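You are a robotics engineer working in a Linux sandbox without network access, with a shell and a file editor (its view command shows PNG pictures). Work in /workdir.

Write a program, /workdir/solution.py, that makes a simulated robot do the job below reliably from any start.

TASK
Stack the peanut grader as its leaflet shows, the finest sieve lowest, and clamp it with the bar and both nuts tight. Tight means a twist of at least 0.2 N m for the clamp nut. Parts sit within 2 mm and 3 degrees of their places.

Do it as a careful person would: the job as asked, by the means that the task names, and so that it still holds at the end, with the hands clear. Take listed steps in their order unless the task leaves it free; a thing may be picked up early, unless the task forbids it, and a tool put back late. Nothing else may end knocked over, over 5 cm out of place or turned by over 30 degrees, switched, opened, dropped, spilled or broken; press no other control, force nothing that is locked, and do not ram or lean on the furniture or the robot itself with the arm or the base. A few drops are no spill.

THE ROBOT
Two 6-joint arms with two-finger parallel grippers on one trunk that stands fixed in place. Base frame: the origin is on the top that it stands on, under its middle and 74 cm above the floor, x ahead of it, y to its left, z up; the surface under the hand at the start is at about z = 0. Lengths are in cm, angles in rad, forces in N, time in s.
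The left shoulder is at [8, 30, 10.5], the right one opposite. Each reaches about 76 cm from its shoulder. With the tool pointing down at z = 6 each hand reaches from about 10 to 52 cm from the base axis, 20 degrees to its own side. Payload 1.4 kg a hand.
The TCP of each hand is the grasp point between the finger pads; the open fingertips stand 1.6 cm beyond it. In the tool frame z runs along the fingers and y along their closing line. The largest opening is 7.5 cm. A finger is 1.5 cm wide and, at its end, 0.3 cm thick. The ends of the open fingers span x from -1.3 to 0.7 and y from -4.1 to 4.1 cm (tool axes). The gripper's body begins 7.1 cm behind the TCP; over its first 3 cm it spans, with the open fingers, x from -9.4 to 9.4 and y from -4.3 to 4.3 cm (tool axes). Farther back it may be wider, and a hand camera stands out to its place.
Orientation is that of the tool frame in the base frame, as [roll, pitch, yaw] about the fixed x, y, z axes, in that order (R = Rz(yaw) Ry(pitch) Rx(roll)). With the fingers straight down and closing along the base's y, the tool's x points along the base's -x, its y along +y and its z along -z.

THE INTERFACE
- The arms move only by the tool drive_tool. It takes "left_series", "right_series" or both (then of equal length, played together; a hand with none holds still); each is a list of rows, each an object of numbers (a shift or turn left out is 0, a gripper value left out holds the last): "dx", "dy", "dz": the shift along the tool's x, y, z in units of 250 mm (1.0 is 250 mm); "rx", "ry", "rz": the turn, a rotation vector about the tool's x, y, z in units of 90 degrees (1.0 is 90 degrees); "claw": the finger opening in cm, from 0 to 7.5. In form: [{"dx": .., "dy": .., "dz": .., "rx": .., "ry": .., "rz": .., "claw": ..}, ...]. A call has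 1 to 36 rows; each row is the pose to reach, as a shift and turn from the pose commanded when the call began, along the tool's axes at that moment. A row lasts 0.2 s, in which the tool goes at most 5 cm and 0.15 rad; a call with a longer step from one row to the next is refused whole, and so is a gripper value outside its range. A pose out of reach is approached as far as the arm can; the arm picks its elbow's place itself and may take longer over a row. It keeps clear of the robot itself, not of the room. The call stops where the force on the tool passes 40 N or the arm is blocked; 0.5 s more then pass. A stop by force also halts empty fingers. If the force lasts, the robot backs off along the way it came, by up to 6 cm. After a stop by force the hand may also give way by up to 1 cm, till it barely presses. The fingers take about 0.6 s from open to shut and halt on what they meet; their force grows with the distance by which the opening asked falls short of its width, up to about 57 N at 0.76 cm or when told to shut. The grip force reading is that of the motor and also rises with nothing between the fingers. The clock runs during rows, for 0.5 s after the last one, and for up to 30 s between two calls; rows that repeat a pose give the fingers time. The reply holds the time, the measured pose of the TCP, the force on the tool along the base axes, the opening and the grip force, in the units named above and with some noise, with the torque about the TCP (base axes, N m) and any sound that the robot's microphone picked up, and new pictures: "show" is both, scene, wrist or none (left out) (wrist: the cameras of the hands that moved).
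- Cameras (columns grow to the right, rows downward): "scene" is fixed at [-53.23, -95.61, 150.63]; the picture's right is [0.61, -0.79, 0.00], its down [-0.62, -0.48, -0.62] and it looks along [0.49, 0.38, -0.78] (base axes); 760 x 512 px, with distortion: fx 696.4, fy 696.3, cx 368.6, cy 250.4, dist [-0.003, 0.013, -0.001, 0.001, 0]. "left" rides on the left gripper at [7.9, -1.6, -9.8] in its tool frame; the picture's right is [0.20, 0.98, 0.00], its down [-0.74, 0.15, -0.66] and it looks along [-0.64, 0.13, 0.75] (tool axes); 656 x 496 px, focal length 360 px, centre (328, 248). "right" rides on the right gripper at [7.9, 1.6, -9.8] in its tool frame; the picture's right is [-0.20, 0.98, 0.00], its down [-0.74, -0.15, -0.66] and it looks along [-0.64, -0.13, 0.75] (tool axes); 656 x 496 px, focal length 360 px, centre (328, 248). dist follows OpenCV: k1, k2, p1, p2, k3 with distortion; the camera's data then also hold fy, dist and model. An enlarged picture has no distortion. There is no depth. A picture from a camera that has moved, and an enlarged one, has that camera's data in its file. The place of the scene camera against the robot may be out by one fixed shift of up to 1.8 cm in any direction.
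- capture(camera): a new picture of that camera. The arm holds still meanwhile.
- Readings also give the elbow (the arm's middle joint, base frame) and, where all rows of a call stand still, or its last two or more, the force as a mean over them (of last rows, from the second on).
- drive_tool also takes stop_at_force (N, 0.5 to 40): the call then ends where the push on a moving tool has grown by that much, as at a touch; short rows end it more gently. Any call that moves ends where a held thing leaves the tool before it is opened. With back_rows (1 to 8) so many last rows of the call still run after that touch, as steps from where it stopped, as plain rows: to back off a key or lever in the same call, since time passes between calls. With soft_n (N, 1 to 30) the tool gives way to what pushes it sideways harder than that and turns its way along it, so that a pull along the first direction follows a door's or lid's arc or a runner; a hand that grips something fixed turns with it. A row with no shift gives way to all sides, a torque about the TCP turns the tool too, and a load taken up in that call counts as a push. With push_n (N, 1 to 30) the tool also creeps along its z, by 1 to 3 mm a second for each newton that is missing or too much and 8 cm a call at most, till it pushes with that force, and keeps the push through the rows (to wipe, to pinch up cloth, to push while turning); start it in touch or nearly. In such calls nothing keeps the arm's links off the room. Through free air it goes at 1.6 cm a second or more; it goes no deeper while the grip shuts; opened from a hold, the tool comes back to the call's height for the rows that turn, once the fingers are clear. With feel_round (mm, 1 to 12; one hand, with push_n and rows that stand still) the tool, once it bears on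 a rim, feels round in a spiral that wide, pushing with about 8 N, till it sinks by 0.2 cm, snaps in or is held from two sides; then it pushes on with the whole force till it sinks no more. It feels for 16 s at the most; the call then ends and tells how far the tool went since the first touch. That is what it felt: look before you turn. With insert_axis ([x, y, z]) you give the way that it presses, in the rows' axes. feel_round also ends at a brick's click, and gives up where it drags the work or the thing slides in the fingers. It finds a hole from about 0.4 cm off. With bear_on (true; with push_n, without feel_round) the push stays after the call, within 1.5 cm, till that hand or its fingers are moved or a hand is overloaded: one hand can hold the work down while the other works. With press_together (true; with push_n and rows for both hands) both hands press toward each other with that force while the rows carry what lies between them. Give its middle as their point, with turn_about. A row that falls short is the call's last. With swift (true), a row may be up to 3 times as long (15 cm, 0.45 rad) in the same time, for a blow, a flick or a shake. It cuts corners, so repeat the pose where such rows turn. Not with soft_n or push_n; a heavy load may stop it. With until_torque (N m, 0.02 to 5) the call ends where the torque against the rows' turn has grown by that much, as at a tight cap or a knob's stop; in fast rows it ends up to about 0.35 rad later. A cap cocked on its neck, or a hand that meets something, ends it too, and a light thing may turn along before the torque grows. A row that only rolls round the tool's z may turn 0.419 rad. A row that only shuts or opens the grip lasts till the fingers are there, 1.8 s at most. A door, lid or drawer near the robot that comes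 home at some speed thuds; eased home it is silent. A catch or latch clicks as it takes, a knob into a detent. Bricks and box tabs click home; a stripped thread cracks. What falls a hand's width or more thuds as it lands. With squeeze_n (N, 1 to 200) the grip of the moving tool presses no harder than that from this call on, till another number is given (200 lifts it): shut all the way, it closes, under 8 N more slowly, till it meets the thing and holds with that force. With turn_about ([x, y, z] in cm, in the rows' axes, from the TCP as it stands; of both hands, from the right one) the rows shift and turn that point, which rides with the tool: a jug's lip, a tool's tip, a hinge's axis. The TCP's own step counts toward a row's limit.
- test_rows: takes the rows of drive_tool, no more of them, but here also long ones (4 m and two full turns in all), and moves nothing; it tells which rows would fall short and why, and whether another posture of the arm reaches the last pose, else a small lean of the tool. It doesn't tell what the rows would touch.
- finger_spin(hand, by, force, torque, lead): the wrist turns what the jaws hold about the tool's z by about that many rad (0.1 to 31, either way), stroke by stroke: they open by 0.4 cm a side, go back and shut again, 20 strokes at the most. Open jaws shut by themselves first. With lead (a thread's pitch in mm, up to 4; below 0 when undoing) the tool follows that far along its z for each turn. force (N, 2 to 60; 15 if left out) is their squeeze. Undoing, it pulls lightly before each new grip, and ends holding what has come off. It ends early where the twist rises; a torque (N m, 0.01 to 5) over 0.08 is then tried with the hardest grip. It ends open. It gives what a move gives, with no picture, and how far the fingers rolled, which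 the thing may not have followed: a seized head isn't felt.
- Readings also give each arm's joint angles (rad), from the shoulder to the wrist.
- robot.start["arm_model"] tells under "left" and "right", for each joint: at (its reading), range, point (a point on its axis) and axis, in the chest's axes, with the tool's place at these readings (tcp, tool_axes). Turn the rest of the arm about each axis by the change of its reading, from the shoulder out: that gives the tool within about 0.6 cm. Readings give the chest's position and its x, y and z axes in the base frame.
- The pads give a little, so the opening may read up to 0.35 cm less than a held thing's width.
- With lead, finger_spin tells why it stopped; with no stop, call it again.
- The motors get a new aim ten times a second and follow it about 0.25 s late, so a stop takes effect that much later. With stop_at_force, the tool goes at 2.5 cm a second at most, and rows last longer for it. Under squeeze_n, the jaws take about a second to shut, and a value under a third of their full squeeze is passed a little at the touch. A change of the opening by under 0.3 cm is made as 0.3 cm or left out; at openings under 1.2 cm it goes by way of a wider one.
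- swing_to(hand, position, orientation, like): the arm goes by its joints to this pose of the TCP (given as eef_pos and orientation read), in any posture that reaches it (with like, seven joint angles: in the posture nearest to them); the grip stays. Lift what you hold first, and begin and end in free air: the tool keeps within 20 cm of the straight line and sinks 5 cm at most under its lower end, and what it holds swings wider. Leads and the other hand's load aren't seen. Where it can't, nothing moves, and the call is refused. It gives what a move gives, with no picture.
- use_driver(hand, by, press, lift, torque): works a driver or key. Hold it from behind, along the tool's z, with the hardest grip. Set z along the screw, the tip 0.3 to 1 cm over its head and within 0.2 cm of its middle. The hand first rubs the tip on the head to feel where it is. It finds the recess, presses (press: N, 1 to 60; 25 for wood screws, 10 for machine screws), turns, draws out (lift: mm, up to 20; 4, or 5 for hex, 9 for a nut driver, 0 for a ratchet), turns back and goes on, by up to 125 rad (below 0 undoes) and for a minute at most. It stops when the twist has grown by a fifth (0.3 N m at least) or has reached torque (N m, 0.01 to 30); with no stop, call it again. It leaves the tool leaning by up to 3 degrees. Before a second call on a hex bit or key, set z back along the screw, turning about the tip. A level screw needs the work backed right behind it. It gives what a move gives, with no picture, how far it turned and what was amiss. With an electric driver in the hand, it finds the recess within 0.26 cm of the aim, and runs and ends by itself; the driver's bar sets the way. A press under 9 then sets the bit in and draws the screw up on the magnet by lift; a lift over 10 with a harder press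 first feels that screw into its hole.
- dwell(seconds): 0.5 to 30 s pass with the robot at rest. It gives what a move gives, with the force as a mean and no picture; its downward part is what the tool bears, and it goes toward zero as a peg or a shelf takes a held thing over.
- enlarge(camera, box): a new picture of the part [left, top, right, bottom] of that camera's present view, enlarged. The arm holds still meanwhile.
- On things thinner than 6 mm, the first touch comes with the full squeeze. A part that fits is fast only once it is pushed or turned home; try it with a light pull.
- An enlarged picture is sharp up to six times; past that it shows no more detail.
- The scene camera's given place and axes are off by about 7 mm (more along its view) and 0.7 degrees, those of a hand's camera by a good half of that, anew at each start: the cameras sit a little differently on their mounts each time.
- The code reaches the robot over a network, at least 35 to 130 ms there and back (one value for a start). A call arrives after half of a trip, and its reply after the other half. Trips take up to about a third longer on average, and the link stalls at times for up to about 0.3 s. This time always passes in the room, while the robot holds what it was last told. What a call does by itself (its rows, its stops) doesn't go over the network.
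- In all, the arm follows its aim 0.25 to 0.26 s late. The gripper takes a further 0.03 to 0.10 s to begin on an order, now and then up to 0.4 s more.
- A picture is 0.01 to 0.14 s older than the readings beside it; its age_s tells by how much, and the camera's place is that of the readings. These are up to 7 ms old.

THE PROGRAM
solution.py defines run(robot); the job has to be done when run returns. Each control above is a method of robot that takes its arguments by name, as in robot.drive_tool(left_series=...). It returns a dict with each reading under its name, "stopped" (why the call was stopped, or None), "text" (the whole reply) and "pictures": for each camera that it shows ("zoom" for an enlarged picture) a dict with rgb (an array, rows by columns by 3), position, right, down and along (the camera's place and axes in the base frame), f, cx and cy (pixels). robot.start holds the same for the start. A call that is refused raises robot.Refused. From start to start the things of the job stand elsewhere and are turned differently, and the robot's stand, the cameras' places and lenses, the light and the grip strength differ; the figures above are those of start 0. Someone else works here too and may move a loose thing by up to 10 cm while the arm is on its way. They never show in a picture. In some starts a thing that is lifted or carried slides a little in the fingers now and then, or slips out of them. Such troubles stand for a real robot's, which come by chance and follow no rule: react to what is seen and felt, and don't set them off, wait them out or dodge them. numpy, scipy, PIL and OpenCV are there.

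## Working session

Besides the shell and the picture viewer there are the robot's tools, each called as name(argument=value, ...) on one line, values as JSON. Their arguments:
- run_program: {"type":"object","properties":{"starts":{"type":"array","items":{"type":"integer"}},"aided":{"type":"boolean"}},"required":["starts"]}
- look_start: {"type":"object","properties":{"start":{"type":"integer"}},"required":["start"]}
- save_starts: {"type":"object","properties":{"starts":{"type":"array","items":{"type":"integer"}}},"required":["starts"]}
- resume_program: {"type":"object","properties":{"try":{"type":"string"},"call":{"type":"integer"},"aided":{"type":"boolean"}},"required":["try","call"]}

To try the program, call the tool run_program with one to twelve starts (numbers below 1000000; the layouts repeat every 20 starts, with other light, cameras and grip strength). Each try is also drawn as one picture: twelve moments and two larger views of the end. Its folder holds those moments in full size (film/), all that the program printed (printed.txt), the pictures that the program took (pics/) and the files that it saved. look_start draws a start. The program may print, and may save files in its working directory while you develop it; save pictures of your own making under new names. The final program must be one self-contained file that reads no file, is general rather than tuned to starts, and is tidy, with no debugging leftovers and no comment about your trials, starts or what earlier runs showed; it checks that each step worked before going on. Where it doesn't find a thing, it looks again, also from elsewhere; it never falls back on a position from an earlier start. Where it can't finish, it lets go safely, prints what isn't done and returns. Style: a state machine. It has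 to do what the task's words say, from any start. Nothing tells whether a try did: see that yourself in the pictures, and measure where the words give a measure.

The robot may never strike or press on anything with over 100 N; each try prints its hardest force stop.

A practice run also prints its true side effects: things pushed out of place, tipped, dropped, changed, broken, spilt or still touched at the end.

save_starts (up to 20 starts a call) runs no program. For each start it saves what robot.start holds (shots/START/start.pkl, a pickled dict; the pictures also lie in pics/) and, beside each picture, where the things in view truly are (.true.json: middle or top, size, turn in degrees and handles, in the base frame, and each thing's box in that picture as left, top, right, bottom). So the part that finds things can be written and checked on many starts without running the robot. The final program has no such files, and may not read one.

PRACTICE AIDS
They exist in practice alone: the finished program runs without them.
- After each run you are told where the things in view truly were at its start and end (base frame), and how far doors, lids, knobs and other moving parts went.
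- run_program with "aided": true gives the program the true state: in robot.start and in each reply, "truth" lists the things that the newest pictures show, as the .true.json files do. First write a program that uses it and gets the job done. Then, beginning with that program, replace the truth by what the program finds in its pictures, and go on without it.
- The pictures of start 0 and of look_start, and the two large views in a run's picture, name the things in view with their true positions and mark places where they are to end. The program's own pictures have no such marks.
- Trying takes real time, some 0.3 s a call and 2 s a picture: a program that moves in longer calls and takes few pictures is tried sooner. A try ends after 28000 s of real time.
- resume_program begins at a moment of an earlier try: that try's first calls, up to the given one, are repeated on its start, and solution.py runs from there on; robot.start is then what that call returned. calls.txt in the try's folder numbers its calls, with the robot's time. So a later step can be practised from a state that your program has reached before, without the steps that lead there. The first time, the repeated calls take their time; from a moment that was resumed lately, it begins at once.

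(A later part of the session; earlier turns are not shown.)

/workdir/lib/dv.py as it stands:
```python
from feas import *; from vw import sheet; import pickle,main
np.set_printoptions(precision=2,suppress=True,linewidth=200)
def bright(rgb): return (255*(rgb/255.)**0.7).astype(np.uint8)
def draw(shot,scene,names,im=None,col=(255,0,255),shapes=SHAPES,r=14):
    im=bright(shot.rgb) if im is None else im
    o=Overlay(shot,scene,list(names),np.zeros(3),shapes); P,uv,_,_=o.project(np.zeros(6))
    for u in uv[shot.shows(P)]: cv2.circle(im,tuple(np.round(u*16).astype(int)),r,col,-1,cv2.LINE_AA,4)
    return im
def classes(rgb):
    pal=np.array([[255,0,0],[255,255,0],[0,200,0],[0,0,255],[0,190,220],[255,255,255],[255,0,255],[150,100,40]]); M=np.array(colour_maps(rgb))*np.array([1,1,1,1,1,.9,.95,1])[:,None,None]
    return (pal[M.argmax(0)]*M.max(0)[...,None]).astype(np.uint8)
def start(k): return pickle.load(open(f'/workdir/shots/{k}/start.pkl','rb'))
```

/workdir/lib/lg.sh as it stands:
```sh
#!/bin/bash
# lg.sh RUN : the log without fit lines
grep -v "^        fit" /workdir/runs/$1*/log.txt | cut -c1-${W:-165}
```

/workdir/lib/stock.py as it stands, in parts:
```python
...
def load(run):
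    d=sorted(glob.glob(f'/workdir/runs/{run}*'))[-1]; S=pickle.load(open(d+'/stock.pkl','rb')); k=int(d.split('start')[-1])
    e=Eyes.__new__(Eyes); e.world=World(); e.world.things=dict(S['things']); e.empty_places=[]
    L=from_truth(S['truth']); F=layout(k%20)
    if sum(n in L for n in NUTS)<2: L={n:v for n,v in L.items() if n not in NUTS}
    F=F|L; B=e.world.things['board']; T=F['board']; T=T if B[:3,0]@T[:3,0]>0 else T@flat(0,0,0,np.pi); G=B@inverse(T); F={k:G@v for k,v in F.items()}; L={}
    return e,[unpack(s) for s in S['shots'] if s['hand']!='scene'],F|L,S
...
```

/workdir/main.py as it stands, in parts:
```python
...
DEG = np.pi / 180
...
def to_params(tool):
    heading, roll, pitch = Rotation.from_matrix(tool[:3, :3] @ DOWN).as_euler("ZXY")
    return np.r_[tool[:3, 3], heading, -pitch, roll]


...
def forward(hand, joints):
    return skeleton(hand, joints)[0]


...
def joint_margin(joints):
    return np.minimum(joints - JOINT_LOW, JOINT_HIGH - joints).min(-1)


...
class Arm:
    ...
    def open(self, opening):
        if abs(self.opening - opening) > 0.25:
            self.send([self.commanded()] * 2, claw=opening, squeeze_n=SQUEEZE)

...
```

```bash
cd /workdir; W=190 lib/lg.sh 045_start109 | grep -v "settle" | awk '/^choose (bar|first nut)/{p=1} p' | grep -v "^    shut\|^    relax\|^turn_nut\|piece" | head -150
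```

```text
choose bar [354] t=640 cpu=77 real=962
reach first nut [356] t=646 cpu=77 real=967
    plan first nut right lean 35 side 0.0 pick 10 place [70. 35.] final True goal [35.4  -3.41 20.4 ] slant 0
grasp first nut [359] t=652 cpu=78 real=972
carry first nut [365] t=661 cpu=78 real=982
    stroke right lean 35 85..0 merit 7.6
    sight [367] [-0.06  0.06 -2.83] [ 0.45 -0.09 -0.07] load [0.43 0.   1.76] F [-6.8, -4.3, -8.2] TRUE [-7.13 -0.08 22.05] tilt 0
align first nut [367] t=666 cpu=78 real=990
    sight [368] [-0.05  0.04 -2.84] [ 0.35 -0.06 -0.04] load [0.43 0.   1.76] F [-8.3, -4.6, -7.3] TRUE [-7.13 -0.08 22.05] tilt 0
    sight [375] [-0.11 -0.02 -1.52] [ 0.13  0.25 -0.16] load [ 0.44 -0.01  1.75] F [0.8, 0.2, -0.3] TRUE [-7.03  0.01 20.65] tilt 0
    sight [381] [ 0.03 -0.08 -1.46] [ 0.04 -0.14 -0.17] load [ 0.44 -0.01  1.75] F [5.2, 2.0, 3.7] TRUE [-7.13  0.02 20.65] tilt 0
start_nut first nut [381] t=683 cpu=80 real=1013
    sight [384] [-0.15  0.02 -0.77] [ 0.86 -0.22 11.67] load [ 0.48 -0.01  1.72] F [6.6, 2.5, 6.3] TRUE [-7.03  0.01 19.95] tilt 0
release first nut [386] t=694 cpu=80 real=1058
inspect first nut [388] t=696 cpu=80 real=1061
    placed [390] first nut [-6.88 -0.   19.99] tilt 1.3 TRUE [-7.03  0.01 19.85] tilt 0
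choose first nut [390] t=699 cpu=80 real=1064
take_nut first nut [390] t=699 cpu=80 real=1064
    stroke right lean 45 95..-10 merit 7.7
    placed [393] first nut [-6.84  0.1  19.87] tilt 1.0 TRUE [-7.03  0.01 19.85] tilt 0
    placed [395] first nut [-6.84  0.06 19.91] tilt 0.7 TRUE [-7.03  0.01 19.85] tilt 0
    placed [397] first nut [-6.91  0.01 19.96] tilt 0.6 TRUE [-7.03  0.01 19.85] tilt 0
    idle [0.1] drift [-0.13  0.28 -0.02]
    placed [411] first nut [-6.85  0.06 19.81] tilt 0.6 TRUE [-7.03  0.01 19.85] tilt 0
    placed [431] first nut [-6.87  0.05 19.71] tilt 0.7 TRUE [-7.03  0.01 19.75] tilt 0
    placed [450] first nut [-6.86  0.07 19.6 ] tilt 0.6 TRUE [-7.03  0.01 19.55] tilt 0
    placed [469] first nut [-6.87  0.05 19.5 ] tilt 0.8 TRUE [-7.03  0.01 19.45] tilt 0
    placed [488] first nut [-6.85  0.06 19.37] tilt 0.5 TRUE [-7.03  0.01 19.35] tilt 0
    placed [525] first nut [-6.96  0.13 19.42] tilt 0.5 TRUE [-7.03  0.01 19.25] tilt 0
    placed [563] first nut [-6.85  0.15 19.15] tilt 0.6 TRUE [-7.03  0.01 19.15] tilt 0
      [573 drive_tool] stopped in row 4 (right hand): the held thing left the tool; the commanded pose is now the measured one stopped in row 4 (right hand): the held thing left the tool; th
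  TROUBLE right arm: stopped in row 4 (right hand): the held thing left the tool; the commanded pose is now the measured one
recover first nut [573] t=1075 cpu=85 real=2011
choose first nut [576] t=1079 cpu=85 real=2018
take_nut first nut [576] t=1079 cpu=85 real=2018
    stroke right lean 40 95..-10 merit 7.9
    placed [579] first nut [-6.97  0.02 19.22] tilt 1.1 TRUE [-7.03  0.01 19.15] tilt 0
    placed [581] first nut [-6.98  0.02 19.26] tilt 0.8 TRUE [-7.03  0.01 19.15] tilt 0
    placed [583] first nut [-6.87 -0.01 19.23] tilt 1.3 TRUE [-7.03  0.01 19.15] tilt 0
    idle [0.07] drift [-0.26  0.06 -0.03]
    placed [592] first nut [-7.01 -0.04 19.3 ] tilt 0.7 TRUE [-7.03  0.01 19.15] tilt 0
choose first nut [593] t=1118 cpu=86 real=2076
reach second nut [595] t=1124 cpu=86 real=2081
    plan second nut left lean 25 side 0.0 pick -90 place [-150.  -35.] final False goal [22.89 15.23  2.57] slant 90
reach second nut [599] t=1131 cpu=87 real=2087
    plan second nut left lean 50 side 0.0 pick 0 place [-15.  50.] final False goal [42.49 -2.32 20.4 ] slant 0
reach second nut [602] t=1141 cpu=88 real=2095
    plan second nut left lean 15 side 0.0 pick -75 place [ 15. -35.] final False goal [24.62 10.9   2.31] slant 68
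reach second nut [605] t=1150 cpu=90 real=2102
    plan second nut left lean 30 side 0.0 pick -60 place [ 90. -35.] final False goal [35.81 11.68  1.89] slant 45
grasp second nut [608] t=1159 cpu=91 real=2109
carry second nut [614] t=1169 cpu=91 real=2120
set_down second nut [615] t=1174 cpu=91 real=2128
release second nut [617] t=1176 cpu=91 real=2134
reach second nut [620] t=1180 cpu=92 real=2142
    plan second nut right lean 40 side 0.0 pick 50 place [30. 40.] final False goal [42.49 -2.32 20.4 ] slant 0
grasp second nut [625] t=1196 cpu=93 real=2154
carry second nut [632] t=1207 cpu=94 real=2170
  TROUBLE the right hand does not reach that far
recover second nut [632] t=1207 cpu=94 real=2171
carry second nut [634] t=1210 cpu=94 real=2175
  TROUBLE the right hand does not reach that far
recover second nut [634] t=1210 cpu=94 real=2175
carry second nut [636] t=1213 cpu=94 real=2179
  TROUBLE the right hand does not reach that far
recover second nut [636] t=1213 cpu=94 real=2179
  TROUBLE the right hand finds no free way
recover second nut [637] t=1215 cpu=99 real=2187
  TROUBLE the right hand finds no free way
recover second nut [638] t=1222 cpu=104 real=2199
  TROUBLE the right hand finds no free way
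recover second nut [639] t=1228 cpu=107 real=2209
  TROUBLE the right hand finds no free way
recover second nut [640] t=1233 cpu=111 real=2218
  TROUBLE the right hand finds no free way
recover second nut [641] t=1237 cpu=116 real=2228
  TROUBLE the right hand does not reach that far
```

View /workdir/runs/045_start109/film.png

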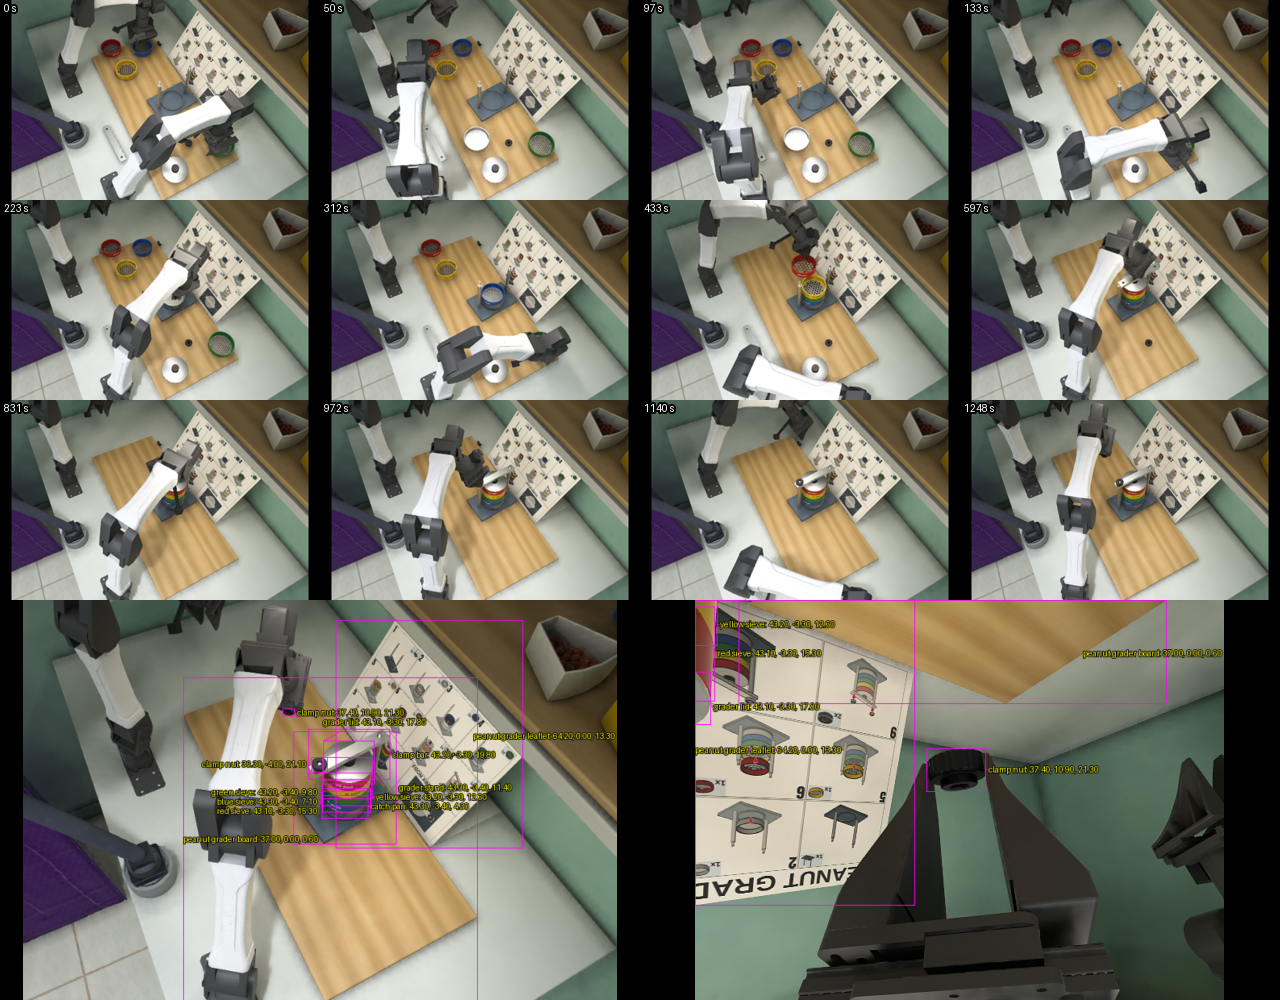

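```bash
cd /workdir; sed -n 14,28p src/40_plans.py; sed -n '/^def headings_for/,$p' src/40_plans.py
```

```text
    Lean, side and heading give the grip at the pick; hold is the tool's pose at the goal, in the goal's axes.
    """
    name: str
    arm: "Arm"
    lean: float
    side: float
    heading: float
    goal: np.ndarray
    hold: np.ndarray
    final: bool
    troubles: int = 0


@dataclass
def headings_for(name, frame, step):
    if name == "bar":
        return wrap(bearing(upright(frame[:3, 2]).T @ frame[:3, 0]) + np.array([0, np.pi]))
    return np.arange(-165, 166, step) * DEG


def beside(hand, tools):
    """The shift of the held bar that uncovers the studs to the hand's camera."""
    return 2.6 * SIDE[hand] * tools[..., :3, 1] * [1, 1, 0]


def approach(name, hand, tools, side, stand):
    """Shifts from the tool's pose at a seat, in the order in which the thing comes in; the last is the hand's way out."""
    if name not in STACK:
        aside = beside(hand, tools) * (name == "bar")
        tip = (POST_TOP - SHOULDER - (0 if name == "bar" else BAR_HEIGHT)) * UP
        return np.stack([aside + tip + 1.8 * UP, aside + tip + 0.8 * UP, 0 * aside + tip, 0 * aside,
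                         0 * aside + (RETREAT + (name in NUTS)) * UP], -2)
    way = side * (tools[..., :3, 1] @ stand[:3, 1]) if is_ring(name) else tools[..., :3, 2] @ stand[:3, 1]
    out = -np.sign(way + 1e-9)[..., None] * stand[:3, 1] * (-1 if is_ring(name) else 1)
    return np.stack([far * out + high * UP for far, high in ((11.5, 3.2), (7.5, 3.0), (3.5, 2.4), (0, 1.8), (0, 0), (0, RETREAT))], -2)


def grip_table(world, name, frame, seat=False, step=5):
    """The room that each grip (arm, lean, side) has on a thing at this pose, and its best heading."""
    world, headings = world.supposing(name, None if seat else frame), headings_for(name, frame, step)
    lean, side, heading = np.meshgrid(leans_for(name), sides_for(name), headings, indexing="ij")
    tools = grip_pose(name, frame, heading, lean, side)
    touch = world.bearers(frame) | {name}
    opening = release_opening(name) if seat else grip_opening(name)
    rooms, best = [], []
    for arm in world.arms.values():
        shifts = approach(name, arm.hand, tools, side, world.things["stand"]) if seat else descent(name, lean)
        room = world.clearance(arm, shifted(tools[..., None, :, :], shifts), opening, touch=touch)
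        room = np.minimum(room.min(-1), GOOD_ROOM + 1)
        if seat and name in NUTS:
            room = np.min([np.roll(room, back, -1) for back in range(13)], axis=0)
        askew = np.abs(wrap(heading - bearing(frame[:3, 3] - arm_base(arm.hand))))
        merit = np.minimum(room, GOOD_ROOM) + 0.2 * (room - GOOD_ROOM - 1) - 0.1 * askew
        rooms.append(merit.max(-1) + 0.4)
        best.append(headings[merit.argmax(-1)])
    return np.array(rooms), np.array(best)


def free_spots(world, name, count):
    """Poses on the board where a thing could be put down, the roomiest first."""
    board, shape = world.things["board"], SHAPES[name]
    along, across, yaw = grid(np.arange(-30, 31, 5), np.arange(-12, 13, 4), [0] if shape.round else np.arange(6) * np.pi / 6)
    spots = board @ flat(along, across, BOARD_TOP, yaw)
    points = apply(spots, shape.balls[:, :3])
    room = np.full(len(spots), 7.0)
    for other, frame in world.things.items():
        if other not in (name, "board"):
            room = np.minimum(room, distance(SHAPES[other].solids, frame, points).min(1))
    score = room - 0.08 * norm(spots[:, :2, 3] - [30, 0]) + RANDOM.uniform(0, 2, len(spots))
    return [spots[i] for i in np.argsort(-score) if room[i] > 2.5][:count]


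def stops_for(world, name):
    """Where a thing can rest while the grip changes. On top of the stack, bar and nuts can be taken from the side."""
    stops = free_spots(world, name, 30 if name == "bar" else 10)
    if name == "bar":
        across = bearing(world.things["stand"][:3, 0])
        knob = world.things["lid"][:3, 3] + LID_HEIGHT * UP
        stops += [flat(*knob, across + angle * DEG) for angle in range(40, 141, 10)]
    if name in NUTS:
        stops.append(shifted(world.things["bar"], BAR_HEIGHT * UP))
    return stops


def plan_transfer(world, name, seats, toll=0.3, failures=()):
    """The first step of the roomiest way to bring a thing to one of the seats.

    Each stop counts as toll less room; grips like those of transfers that failed count as less roomy, too.
    """
    best_lean = (40 if name == "bar" else 35 if name in NUTS else 20) * DEG
    liking = -0.8 * np.abs(leans_for(name) - best_lean)[:, None] - 0.3 * (sides_for(name) > 0) * (name == "bar")
    hands, leans, sides = np.meshgrid(list(world.arms), leans_for(name), sides_for(name), indexing="ij")
    grudge = sum(((hands == old.arm.hand) * (0.15 + 0.35 * (np.abs(leans - old.lean) < 7 * DEG) * (sides == old.side))
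                  for old in failures if old.name == name), np.zeros(leans.shape))
    frames = [world.things[name]] + seats
    tables = [grip_table(world, name, frame, seat=index > 0) for index, frame in enumerate(frames)]

    def link(first, second):
        rooms = np.minimum(tables[first][0], tables[second][0])
        rooms = np.where(rooms < LEAST_ROOM, rooms - 1000, rooms - grudge)
        merit = rooms + 0.1 * (tables[first][0] + tables[second][0]) + liking
        choice = np.unravel_index(merit.argmax(), merit.shape)
        return rooms[choice], choice

    worth = {index: np.inf for index in range(1, len(frames))}
    if max(link(0, index)[0] for index in worth) < 1.3:
        frames += stops_for(world, name)
        tables += [grip_table(world, name, frame, step=15) for frame in frames[len(tables):]]
        for _ in range(2):
            worth |= {stop: max(min(link(stop, onward)[0], value) for onward, value in worth.items()) - toll
                      for stop in range(len(seats) + 1, len(frames))}
    goal = max(worth, key=lambda index: min(link(0, index)[0] - toll * (index > len(seats)), worth[index]))
    room, choice = link(0, goal)
    if room < -500:
        raise Trouble(f"no grip reaches the {name}")
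    arm, lean, side = list(world.arms.values())[choice[0]], leans_for(name)[choice[1]], sides_for(name)[choice[2]]
    hold = inverse(frames[goal]) @ grip_pose(name, frames[goal], tables[goal][1][choice], lean, side)
    return Transfer(name, arm, lean, side, tables[0][1][choice], frames[goal], hold, goal <= len(seats))


def plan_righting(world, name):
    """A transfer that pitches a tumbled nut as near to upright as the hand can, and sets it down to fall flat."""
    frame, spots = world.things[name], np.array(free_spots(world, name, 8))
    heading, lean = grid(np.arange(-150, 151, 15) * DEG, np.arange(-35, 56, 5) * DEG)
    picks, fingers = tumbled_grip(frame, heading, lean), leaning(heading, lean)
    places = pose(fingers, spots[:, None, :3, 3] + 1.3 * UP - fingers @ [0, 0, 1.0])
    tilts = np.arccos(np.clip(frame[:3, 2] @ picks[:, :3, :3] @ fingers[:, 2].T, -1, 1))
    best, plan = -np.inf, None
    for arm in world.arms.values():
        at_pick, at_place = (world.clearance(arm, shifted(tools[..., None, :, :], DESCENT), grip_opening(name),
                                             touch={name}).min(-1) for tools in (picks, places))
        rooms = np.minimum(at_pick[:, None], at_place.max(0))
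        merit = np.where(rooms > LEAST_ROOM, np.minimum(rooms, 1.5) - np.maximum(tilts, 0.3) / (15 * DEG), -np.inf)
        merit += RANDOM.uniform(0, 0.1, len(lean))
        pick, place = np.unravel_index(merit.argmax(), merit.shape)
        if merit[pick, place] > best:
            spot, hold = at_place[:, place].argmax(), inverse(frame) @ picks[pick]
            goal = places[spot, place] @ inverse(hold)
            goal = shifted(goal, (BOARD_TOP - apply(goal, np.vstack(SHAPES[name].edges)[:, :3])[:, 2].min()) * UP)
            best, plan = merit[pick, place], Transfer(name, arm, lean[pick], 0.0, heading[pick], goal, hold, False)
    if plan is None:
        raise Trouble(f"no grip reaches the tumbled {name}")
    return plan


def clamped(load):
    """The load's pose nearest to the one noted that the shut fingers allow: square between them, and centred."""
    frame = load.frame
    for axis in (2, 0) if load.name == "bar" else (2,):
        along = frame[:3, axis]
        frame = nudged(frame, np.r_[0, 0, 0, np.cross(along, along * [1, 0, 1] / norm(along * [1, 0, 1]))])
    return shifted(frame, [0, np.sign(frame[1, 3]) * WALL_MIDDLE * is_ring(load.name) - frame[1, 3], 0])


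def tool_for(load, goal, hold):
    """The tool's pose that brings the load to a goal, held about as planned."""
    yaw = bearing((hold @ load.frame)[:3, 0])
    return goal @ flat(0, 0, 0, yaw if SHAPES[load.name].round else np.pi * np.round(yaw / np.pi)) @ inverse(load.frame)


def orbit(tool, frame, angles):
    """The tool's poses as it turns about a frame's z axis."""
    return frame @ flat(0, 0, 0, angles) @ inverse(frame) @ tool


def best_stroke(world, arms, leans, nut):
    """The long and roomy stroke that turns a nut down best."""
    headings = np.arange(-165, 166, 5) * DEG
    tools = grip_pose(NUTS[0], nut, *np.meshgrid(headings, leans))
    strokes = []
    for arm in arms:
        rooms = np.min([world.clearance(arm, shifted(tools, rise * UP), release_opening(NUTS[0]), touch=set(world.things))
                        for rise in (0, 1.5)], axis=0)
        for lean, room in zip(leans, rooms):
            for count in range(5, 27):
                least = np.lib.stride_tricks.sliding_window_view(room, count).min(1)
                start = least.argmax()
                merit = 3 * min(least[start], 1.6) + 0.2 * least[start] + 0.12 * count - 3 * abs(lean - 35 * DEG)
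                if least[start] > LEAST_ROOM:
                    strokes.append(Stroke(arm, lean, headings[start + count - 1], headings[start], merit))
    if not strokes:
        raise Trouble("no hand has room to turn the nut")
    return max(strokes, key=lambda stroke: stroke.merit)


def view_poses(world, arm, target, nearest, farthest, opening):
    """Tool poses with room to spare from which the hand's camera has a point in view below the fingers."""
    count = 1500
    radial = bearing(target - arm_base(arm.hand))
    rot = leaning(radial + RANDOM.uniform(-1.6, 1.6, count), RANDOM.uniform(-10, 50, count) * DEG,
                  RANDOM.uniform(-0.3, 0.3, count))
    rays = vector(RANDOM.uniform(-0.25, 0.25, count), RANDOM.uniform(-0.38, -0.15, count), 1)
    within = apply(arm.mount, rays * RANDOM.uniform(nearest, farthest, (count, 1)))
    tools = pose(rot, target - (rot @ within[..., None])[..., 0])
    return tools[(world.clearance(arm, tools, opening) > 3.5) & (tools[:, 2, 3] > 9)]


def clarity(shot, points, cameras=None):
    """How well a shot shows each point on the table, from 0 to 1, or would if it were taken from other cameras' poses."""
    cameras = shot.camera if cameras is None else cameras
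    rays = cameras[..., None, :3, 3] - points
    shown = shot.shows(apply(shot.camera @ inverse(cameras), points).reshape(-1, 3)).reshape(rays.shape[:-1])
    return shown * ramp(rays[..., 2] / norm(rays), 0.3, 0.75) * np.minimum(1, 0.11 * shot.focal / norm(rays))


def plan_sweep(world, places, shots, count):
    """Arms and tool poses whose pictures add most to what the shots show of some places."""
    options, views = [], []
    for arm in world.arms.values():
        params = RANDOM.uniform([12, -5, 9, -2.2, -0.4, -0.5], [48, 52, 34, 2.2, 0.9, 0.5], (5000, 6))
        tools = from_params(params * [1, SIDE[arm.hand], 1, 1, 1, 1])
        tools = tools[joint_margin(joints_for(arm.hand, tools)) > 0.1]
        tools = tools[world.clearance(arm, tools, arm.opening) > 3.0]
        options += [(arm, tool) for tool in tools]
        views.append(clarity(arm.shot(arm.robot.start["pictures"][arm.hand]), places, tools @ arm.mount))
    views, chosen = np.vstack(views), []
    cover = sum((clarity(shot, places) for shot in shots), np.zeros(len(places)))
    eyes = np.array([(tool @ arm.mount)[:3, 3] for arm, tool in options])
    while len(chosen) < count and views.any():
        best = (-np.expm1(-2 * views) @ np.exp(-2 * cover)).argmax()
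        chosen.append(options[best])
        cover += views[best]
        views[norm(eyes - eyes[best]) < 8] = 0
    return sorted(chosen, key=lambda option: (option[0].hand, to_params(option[1])[3]))


def rest_pose(world, arm):
    """A pose out of the other arm's way, swung as far outward as there is room."""
    height = 18.0 if "board" in world.things else 28.0
    swing = SIDE[arm.hand] * np.array([45, 35, 25, 15, 5, 0, -10]) * DEG
    tools = pose(leaning(swing, (height - 3) * 1.3 * DEG), arm_base(arm.hand) + vector(30 * np.cos(swing), 30 * np.sin(swing), height - 10.5))
    return tools[np.argmax(np.minimum(world.clearance(arm, tools, 2.4), 3.0))]
```

```bash
cd /workdir; awk '/^reach second nut \[595\]/{p=1} p' runs/045_start109/log.txt | cut -c1-150 | grep -v settle | awk '/fit/{ if ($0 ~ /nut/) print; next} {print}' | awk '{ if ($1=="fit") { if ($3==last) n++; else n=0; last=$3; if (n<3) print } else print }' | head -90; ls runs/045_start109/route*; cat lib/vf.py | head -30
```

```text
reach second nut [595] t=1124 cpu=86 real=2081
    plan second nut left lean 25 side 0.0 pick -90 place [-150.  -35.] final False goal [22.89 15.23  2.57] slant 90
        fit 851 s156 second nut ev 1.19 cl 1.45 m 0.48 seen 1.00 step [ 0.02 -0.19 -0.03] [-6.64 -8.98  3.01]
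        fit 852 s156 second nut ev 1.26 cl 1.59 m 0.51 seen 1.00 step [ 0.63 -0.43 -0.71] [-10.19  -7.22   1.62]
        fit 853 s156 second nut ev 1.29 cl 1.43 m 0.43 seen 1.00 step [-0.29 -0.02  0.32] [13.65  5.58 -5.18]
reach second nut [599] t=1131 cpu=87 real=2087
    plan second nut left lean 50 side 0.0 pick 0 place [-15.  50.] final False goal [42.49 -2.32 20.4 ] slant 0
        fit 876 s157 second nut ev 1.28 cl 1.61 m 0.52 seen 1.00 step [0.05 0.03 0.03] [ 2.7   1.27 -0.  ]
        fit 877 s157 second nut ev 0.87 cl 1.18 m 0.35 seen 1.00 step [-0.35 -0.02 -0.62] [ 0.15  0.52 -0.  ]
        fit 878 s157 second nut ev 1.27 cl 1.59 m 0.50 seen 1.00 step [0.08 0.05 0.  ] [ 2.97  1.24 -0.01]
reach second nut [602] t=1141 cpu=88 real=2095
    plan second nut left lean 15 side 0.0 pick -75 place [ 15. -35.] final False goal [24.62 10.9   2.31] slant 68
        fit 902 s158 second nut ev 1.23 cl 1.72 m 0.60 seen 1.00 step [-0.29 -0.05  0.14] [-0.02  7.43 -1.29]
        fit 903 s158 second nut ev 1.32 cl 1.73 m 0.59 seen 1.00 step [-0.19 -0.03  0.15] [ -3.74 -20.03   3.26]
        fit 904 s158 second nut ev 1.26 cl 1.70 m 0.57 seen 1.00 step [-0.02 -0.01  0.04] [ 0.06 -0.17 -0.17]
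reach second nut [605] t=1150 cpu=90 real=2102
    plan second nut left lean 30 side 0.0 pick -60 place [ 90. -35.] final False goal [35.81 11.68  1.89] slant 45
        fit 926 s159 second nut ev 1.62 cl 2.07 m 0.63 seen 1.00 step [ 0.4  -0.   -0.19] [ 1.68 -8.17 -2.63]
        fit 927 s159 second nut ev 1.34 cl 1.74 m 0.58 seen 1.00 step [0.18 0.07 0.17] [ 2.19 -0.53 -6.85]
        fit 928 s159 second nut ev 1.32 cl 1.76 m 0.58 seen 1.00 step [-0.05 -0.02  0.05] [ 0.43  1.28 -0.01]
grasp second nut [608] t=1159 cpu=91 real=2109
        fit 948 s160 second nut ev 1.75 cl 2.21 m 0.65 seen 1.00 step [-0.01  0.31  0.05] [-0.25 -3.22  0.69]
        fit 949 s160 second nut ev 1.55 cl 1.91 m 0.57 seen 1.00 step [-0.14 -0.02  0.26] [ 5.08  8.08 -5.97]
        fit 950 s160 second nut ev 1.50 cl 1.96 m 0.63 seen 1.00 step [-0.09 -0.01  0.06] [0.18 0.55 0.03]
    shut [612] 2.59
        fit 969 s161 second nut ev 0.98 cl 1.18 m 0.69 seen 0.53 step [-0.07  0.04 -0.11] [ 0.06  1.13 -0.03]
        fit 970 s161 second nut ev 0.97 cl 1.28 m 0.76 seen 0.55 step [ 0.14  0.09 -0.19] [-0.28  6.24  0.52]
        fit 971 s161 second nut ev 1.00 cl 1.36 m 0.79 seen 0.57 step [ 0.28  0.12 -0.26] [-0.36  7.14  0.76]
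carry second nut [614] t=1169 cpu=91 real=2120
set_down second nut [615] t=1174 cpu=91 real=2128
    relax [616] twist 0.02 F [-0.2, -0.3, 2.2] grip 29.1
release second nut [617] t=1176 cpu=91 real=2134
        fit 972 s162 second nut ev 1.40 cl 2.71 m 0.98 seen 1.00 step [0.05 0.73 0.05] [0.1  0.24 0.  ]
reach second nut [620] t=1180 cpu=92 real=2142
    plan second nut right lean 40 side 0.0 pick 50 place [30. 40.] final False goal [42.49 -2.32 20.4 ] slant 0
        fit 973 s163 second nut ev 1.79 cl 2.58 m 0.84 seen 1.00 step [ 0.35  0.05 -0.27] [-0.83  0.65 -0.  ]
        fit 974 s163 second nut ev 1.78 cl 2.58 m 0.84 seen 1.00 step [ 0.01  0.01 -0.03] [-0.56  0.58 -0.  ]
grasp second nut [625] t=1196 cpu=93 real=2154
        fit 975 s164 second nut ev 1.67 cl 2.20 m 0.66 seen 1.00 step [ 0.01 -0.01  0.02] [-0.26  0.21  0.  ]
        fit 976 s164 second nut ev 1.58 cl 2.37 m 0.80 seen 1.00 step [ 0.2   0.02 -0.2 ] [-2.34 20.18 -1.36]
        fit 977 s164 second nut ev 1.70 cl 2.47 m 0.81 seen 1.00 step [ 0.03  0.03 -0.02] [ 0.49  0.17 -0.01]
    shut [630] 2.64
        fit 996 s165 second nut ev 1.05 cl 1.45 m 0.82 seen 0.57 step [0.08 0.09 0.09] [ 1.04 -0.9  -0.01]
carry second nut [632] t=1207 cpu=94 real=2170
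  TROUBLE the right hand does not reach that far
recover second nut [632] t=1207 cpu=94 real=2171
        fit 997 s166 second nut ev 1.07 cl 1.45 m 0.79 seen 0.57 step [ 0.01  0.   -0.01] [ 0.13 -0.16 -0.  ]
        fit 998 s166 second nut ev 1.06 cl 1.49 m 0.85 seen 0.57 step [ 0.06  0.06 -0.03] [ 0.67 -0.57 -0.02]
carry second nut [634] t=1210 cpu=94 real=2175
  TROUBLE the right hand does not reach that far
recover second nut [634] t=1210 cpu=94 real=2175
        fit 999 s167 second nut ev 1.06 cl 1.46 m 0.82 seen 0.57 step [ 0.01  0.   -0.  ] [ 0.   -0.   -0.01]
        fit 1000 s167 second nut ev 1.04 cl 1.45 m 0.82 seen 0.57 step [ 0.06  0.05 -0.03] [ 0.2  -0.13 -0.03]
carry second nut [636] t=1213 cpu=94 real=2179
  TROUBLE the right hand does not reach that far
recover second nut [636] t=1213 cpu=94 real=2179
  TROUBLE the right hand finds no free way
recover second nut [637] t=1215 cpu=99 real=2187
  TROUBLE the right hand finds no free way
recover second nut [638] t=1222 cpu=104 real=2199
  TROUBLE the right hand finds no free way
recover second nut [639] t=1228 cpu=107 real=2209
  TROUBLE the right hand finds no free way
recover second nut [640] t=1233 cpu=111 real=2218
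  TROUBLE the right hand finds no free way
recover second nut [641] t=1237 cpu=116 real=2228
  TROUBLE the right hand does not reach that far
runs/045_start109/route637.pkl
runs/045_start109/route638.pkl
runs/045_start109/route639.pkl
runs/045_start109/route640.pkl
runs/045_start109/route641.pkl
"""usage: vf.py RUN [-c] fit ids | sID ...   (-c: crop round the fit)"""
import sys,glob; sys.path.insert(0,'/workdir/lib')
from dv import *
def rundir(r):
    g=sorted(glob.glob(f'/workdir/runs/{r}*')); return g[-1]
def fits(d):
    out=[]; f=open(d+'/fits.pkl','rb')
    while True:
        try: out.append(pickle.load(f))
        except EOFError: return out
def load_shot(d,sid,cam):
    s=pickle.load(open(f'{d}/s{sid}.pkl','rb')); rgb=cv2.imdecode(s['jpg'],1)
    sh=Shot(dict(rgb=rgb,f=s['f'],cx=s['c'][0],cy=s['c'][1]),cam,s['gains']); sh.free=np.unpackbits(s['free'])[:rgb.shape[0]*rgb.shape[1]].reshape(rgb.shape[:2]); sh.meta=s; return sh
def picture(d,F,i,crop=False,raw=False):
    sid,cam,scene,names,cov,frame,shapes,fit=F[i]; shapes=shapes or SHAPES; sh=load_shot(d,sid,cam)
    fr=scene[names[0]] if frame is None else frame; mv=nudged(fr,fit.step)@inverse(fr)
    after=scene|{n:mv@scene[n] for n in names}
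    im=bright(sh.rgb); im=(im*(0.75+0.25*sh.free[...,None])).astype(np.uint8)
    if not raw:
        im=draw(sh,scene,names,im,(0,255,255),shapes,8); im=draw(sh,after,names,im,(255,0,255),shapes,12)
    if crop:
        uv=Overlay(sh,{n:after[n] for n in names},names,np.zeros(3),shapes).project(np.zeros(6))[1]
        uv=np.clip(uv,0,im.shape[1::-1]); c=(uv.min(0)+uv.max(0))/2; h=max(np.ptp(uv,axis=0).max()*0.7,40)
        k=250/h; im=cv2.warpAffine(im,np.array([[k,0,250-k*c[0]],[0,k,250-k*c[1]]]),(500,500),flags=cv2.INTER_CUBIC)
    return im,f'{i} s{sid} {names[0]} ev{fit.evidence:.2f} m{fit.matched:.2f} s{fit.seen:.2f}'
if __name__=='__main__':
    d=rundir(sys.argv[1]); F=fits(d); a=[x for x in sys.argv[2:] if not x.startswith('-')]; ims=[]; L=[]
    for x in a:
        if x[0]=='s': im,l=bright(load_shot(d,int(x[1:]),np.eye(4)).rgb),x
        else: im,l=picture(d,F,int(x),'-c' in sys.argv,'-r' in sys.argv)
```

```bash
cd /workdir; grep -n "def joint_room" -A8 src/*; grep -n "def joint_margin" -A6 src/*; grep -n "JOINT_LOW\b.*=\|JOINT_HIGH\b.*=\|^ROOMY\|ROOMY.*=" src/*|head -5; grep -n "def joints_for" -A32 src/10*; python - <<'P'
import sys; sys.path.insert(0,'/workdir/lib')
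from dev import *
M=pickle.load(open('runs/045_start109/moves.pkl','rb'))
for n,h,q0,c,q1,aim in M:
    if n>=620: print(n,h,q1,'margin %.2f'%joint_margin(q1),to_params(forward(h,q1))[:3],to_params(forward(h,q1))[3:]/DEG)
P
python lib/vf.py 045_start109 -c 973 975 977 996 972 948
```

```text
src/10_geometry.py:173:def joint_room(joints):
src/10_geometry.py-174-    """About how many cm the tool can go before a joint meets its limit or the arm is stretched out."""
src/10_geometry.py-175-    def span(elbow):
src/10_geometry.py-176-        return np.sqrt(UPPER_ARM ** 2 + FOREARM ** 2 + 2 * UPPER_ARM * FOREARM * np.cos(elbow - FOREARM_BEND))
src/10_geometry.py-177-
src/10_geometry.py-178-    return np.minimum(40 * (joint_margin(joints) - 0.05), span(JOINT_LOW[2]) - span(joints[..., 2]) - 0.5)
src/10_geometry.py-179-
src/10_geometry.py-180-
src/10_geometry.py-181-def chain(start, end, count, radius):
src/10_geometry.py:169:def joint_margin(joints):
src/10_geometry.py-170-    return np.minimum(joints - JOINT_LOW, JOINT_HIGH - joints).min(-1)
src/10_geometry.py-171-
src/10_geometry.py-172-
src/10_geometry.py-173-def joint_room(joints):
src/10_geometry.py-174-    """About how many cm the tool can go before a joint meets its limit or the arm is stretched out."""
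src/10_geometry.py-175-    def span(elbow):
src/10_geometry.py:123:JOINT_LOW = np.array([-2.583, -1.536, 0.45, -1.536, 0.035, -2.059])
src/10_geometry.py:124:JOINT_HIGH = np.array([3.019, 2.059, 3.054, 1.536, 3.107, 2.059])
src/30_world.py:4:ROOMY = 4.0
152:def joints_for(hand, tool):
153-    """The joint angles for a tool pose; beyond reach, the elbow's angle lies outside its range."""
154-    rot, side = tool[..., :3, :3], SIDE[hand]
155-    wrist = tool[..., :3, 3] - HAND * rot[..., 2] - HAND_OFFSET * rot[..., 0] - arm_base(hand)
156-    swing = bearing(wrist)
157-    rest = turn(2, -swing) @ rot @ DOWN
158-    yaw = np.arcsin(np.clip(-rest[..., 1, 2], -1, 1))
159-    pitch = np.arctan2(rest[..., 0, 2], rest[..., 2, 2])
160-    roll = np.arctan2(rest[..., 1, 0], rest[..., 1, 1])
161-    out, up = norm(wrist[..., :2]) - 2 + WRIST * np.sin(pitch), wrist[..., 2] + WRIST * np.cos(pitch)
162-    cosine = (out ** 2 + up ** 2 - UPPER_ARM ** 2 - FOREARM ** 2) / (2 * UPPER_ARM * FOREARM)
163-    bend = np.arccos(np.clip(cosine, -1, 1))
164-    q2 = np.arctan2(out, up) - np.arctan2(FOREARM * np.sin(bend), UPPER_ARM + FOREARM * np.cos(bend))
165-    q3 = bend + FOREARM_BEND - np.maximum(cosine - 1, 0)
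166-    return vector(-side * swing, q2, q3, pitch + np.pi - q2 - q3, np.pi / 2 + side * yaw, side * roll)
167-
168-
169-def joint_margin(joints):
170-    return np.minimum(joints - JOINT_LOW, JOINT_HIGH - joints).min(-1)
171-
172-
173-def joint_room(joints):
174-    """About how many cm the tool can go before a joint meets its limit or the arm is stretched out."""
175-    def span(elbow):
176-        return np.sqrt(UPPER_ARM ** 2 + FOREARM ** 2 + 2 * UPPER_ARM * FOREARM * np.cos(elbow - FOREARM_BEND))
177-
178-    return np.minimum(40 * (joint_margin(joints) - 0.05), span(JOINT_LOW[2]) - span(joints[..., 2]) - 0.5)
179-
180-
181-def chain(start, end, count, radius):
182-    """Balls (x, y, z, radius) along a line."""
183-    return np.column_stack([np.linspace(start, end, count), np.full(count, radius)])
184-
620 left [0.16 0.22 2.12 0.58 0.9  1.76] margin 0.30 [37.33 10.86  6.28] [ 89.02 -39.8   -5.32]
621 left [-0.59 -0.02  1.6   1.12  1.57  0.03] margin 0.41 [32.87 47.71 19.03] [34.93 25.1  -0.6 ]
622 right [-0.82 -0.01  1.63  1.18  1.54  0.03] margin 0.36 [ 27.14 -51.82  17.42] [-48.29  19.32   2.25]
624 right [0.92 0.47 1.52 0.43 1.59 0.1 ] margin 1.07 [37.09 10.93  8.62] [47.81 41.26  3.  ]
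625 right [0.92 0.47 1.52 0.43 1.59 0.1 ] margin 1.07 [37.11 10.93  8.63] [47.81 41.26  3.  ]
626 right [0.92 0.51 1.54 0.41 1.59 0.1 ] margin 1.09 [36.98 10.8   6.05] [47.68 39.07  2.65]
627 right [0.92 0.51 1.53 0.41 1.59 0.1 ] margin 1.08 [37.11 10.93  6.3 ] [47.5  39.47  2.68]
628 right [0.92 0.51 1.53 0.41 1.59 0.1 ] margin 1.08 [37.12 10.94  6.31] [47.5  39.47  2.68]
629 right [0.92 0.53 1.63 0.27 1.59 0.1 ] margin 1.18 [36.91 10.98  3.34] [47.81 40.45  2.82]
630 right [0.92 0.53 1.64 0.27 1.59 0.1 ] margin 1.19 [36.97 10.91  3.31] [47.7  40.45  2.82]
631 right [0.92 0.5  1.56 0.38 1.59 0.1 ] margin 1.11 [36.92 10.94  6.37] [47.8  40.28  2.82]
632 right [0.92 0.5  1.56 0.38 1.59 0.1 ] margin 1.11 [36.92 10.94  6.39] [47.8  40.28  2.82]
633 right [0.92 0.47 1.44 0.53 1.59 0.1 ] margin 0.99 [36.87 10.83 10.44] [47.8  40.28  2.82]
634 right [0.92 0.47 1.44 0.53 1.59 0.1 ] margin 0.99 [36.86 10.82 10.45] [47.8  40.17  2.83]
635 right [0.92 0.47 1.29 0.69 1.59 0.1 ] margin 0.84 [36.82 10.75 14.  ] [47.93 39.65  2.76]
636 right [0.92 0.47 1.29 0.69 1.59 0.1 ] margin 0.84 [36.79 10.72 14.  ] [47.87 39.53  2.77]
637 right [0.92 0.49 1.1  0.86 1.59 0.1 ] margin 0.65 [36.77 10.64 17.88] [47.82 39.36  2.73]
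638 right [0.92 0.56 0.83 1.07 1.59 0.1 ] margin 0.38 [36.72 10.46 21.83] [47.77 39.07  2.7 ]
639 right [0.92 0.6  0.72 1.15 1.59 0.09] margin 0.27 [36.68 10.36 22.78] [47.83 38.72  2.67]
640 right [0.92 0.59 0.73 1.14 1.58 0.09] margin 0.28 [36.68 10.36 22.82] [47.91 38.84  2.75]
641 right [0.92 0.59 0.72 1.14 1.59 0.1 ] margin 0.27 [36.67 10.39 22.9 ] [47.8  38.96  2.75]
642 right [0.92 0.6  0.72 1.15 1.59 0.1 ] margin 0.27 [36.68 10.37 22.87] [47.76 38.84  2.71]
```

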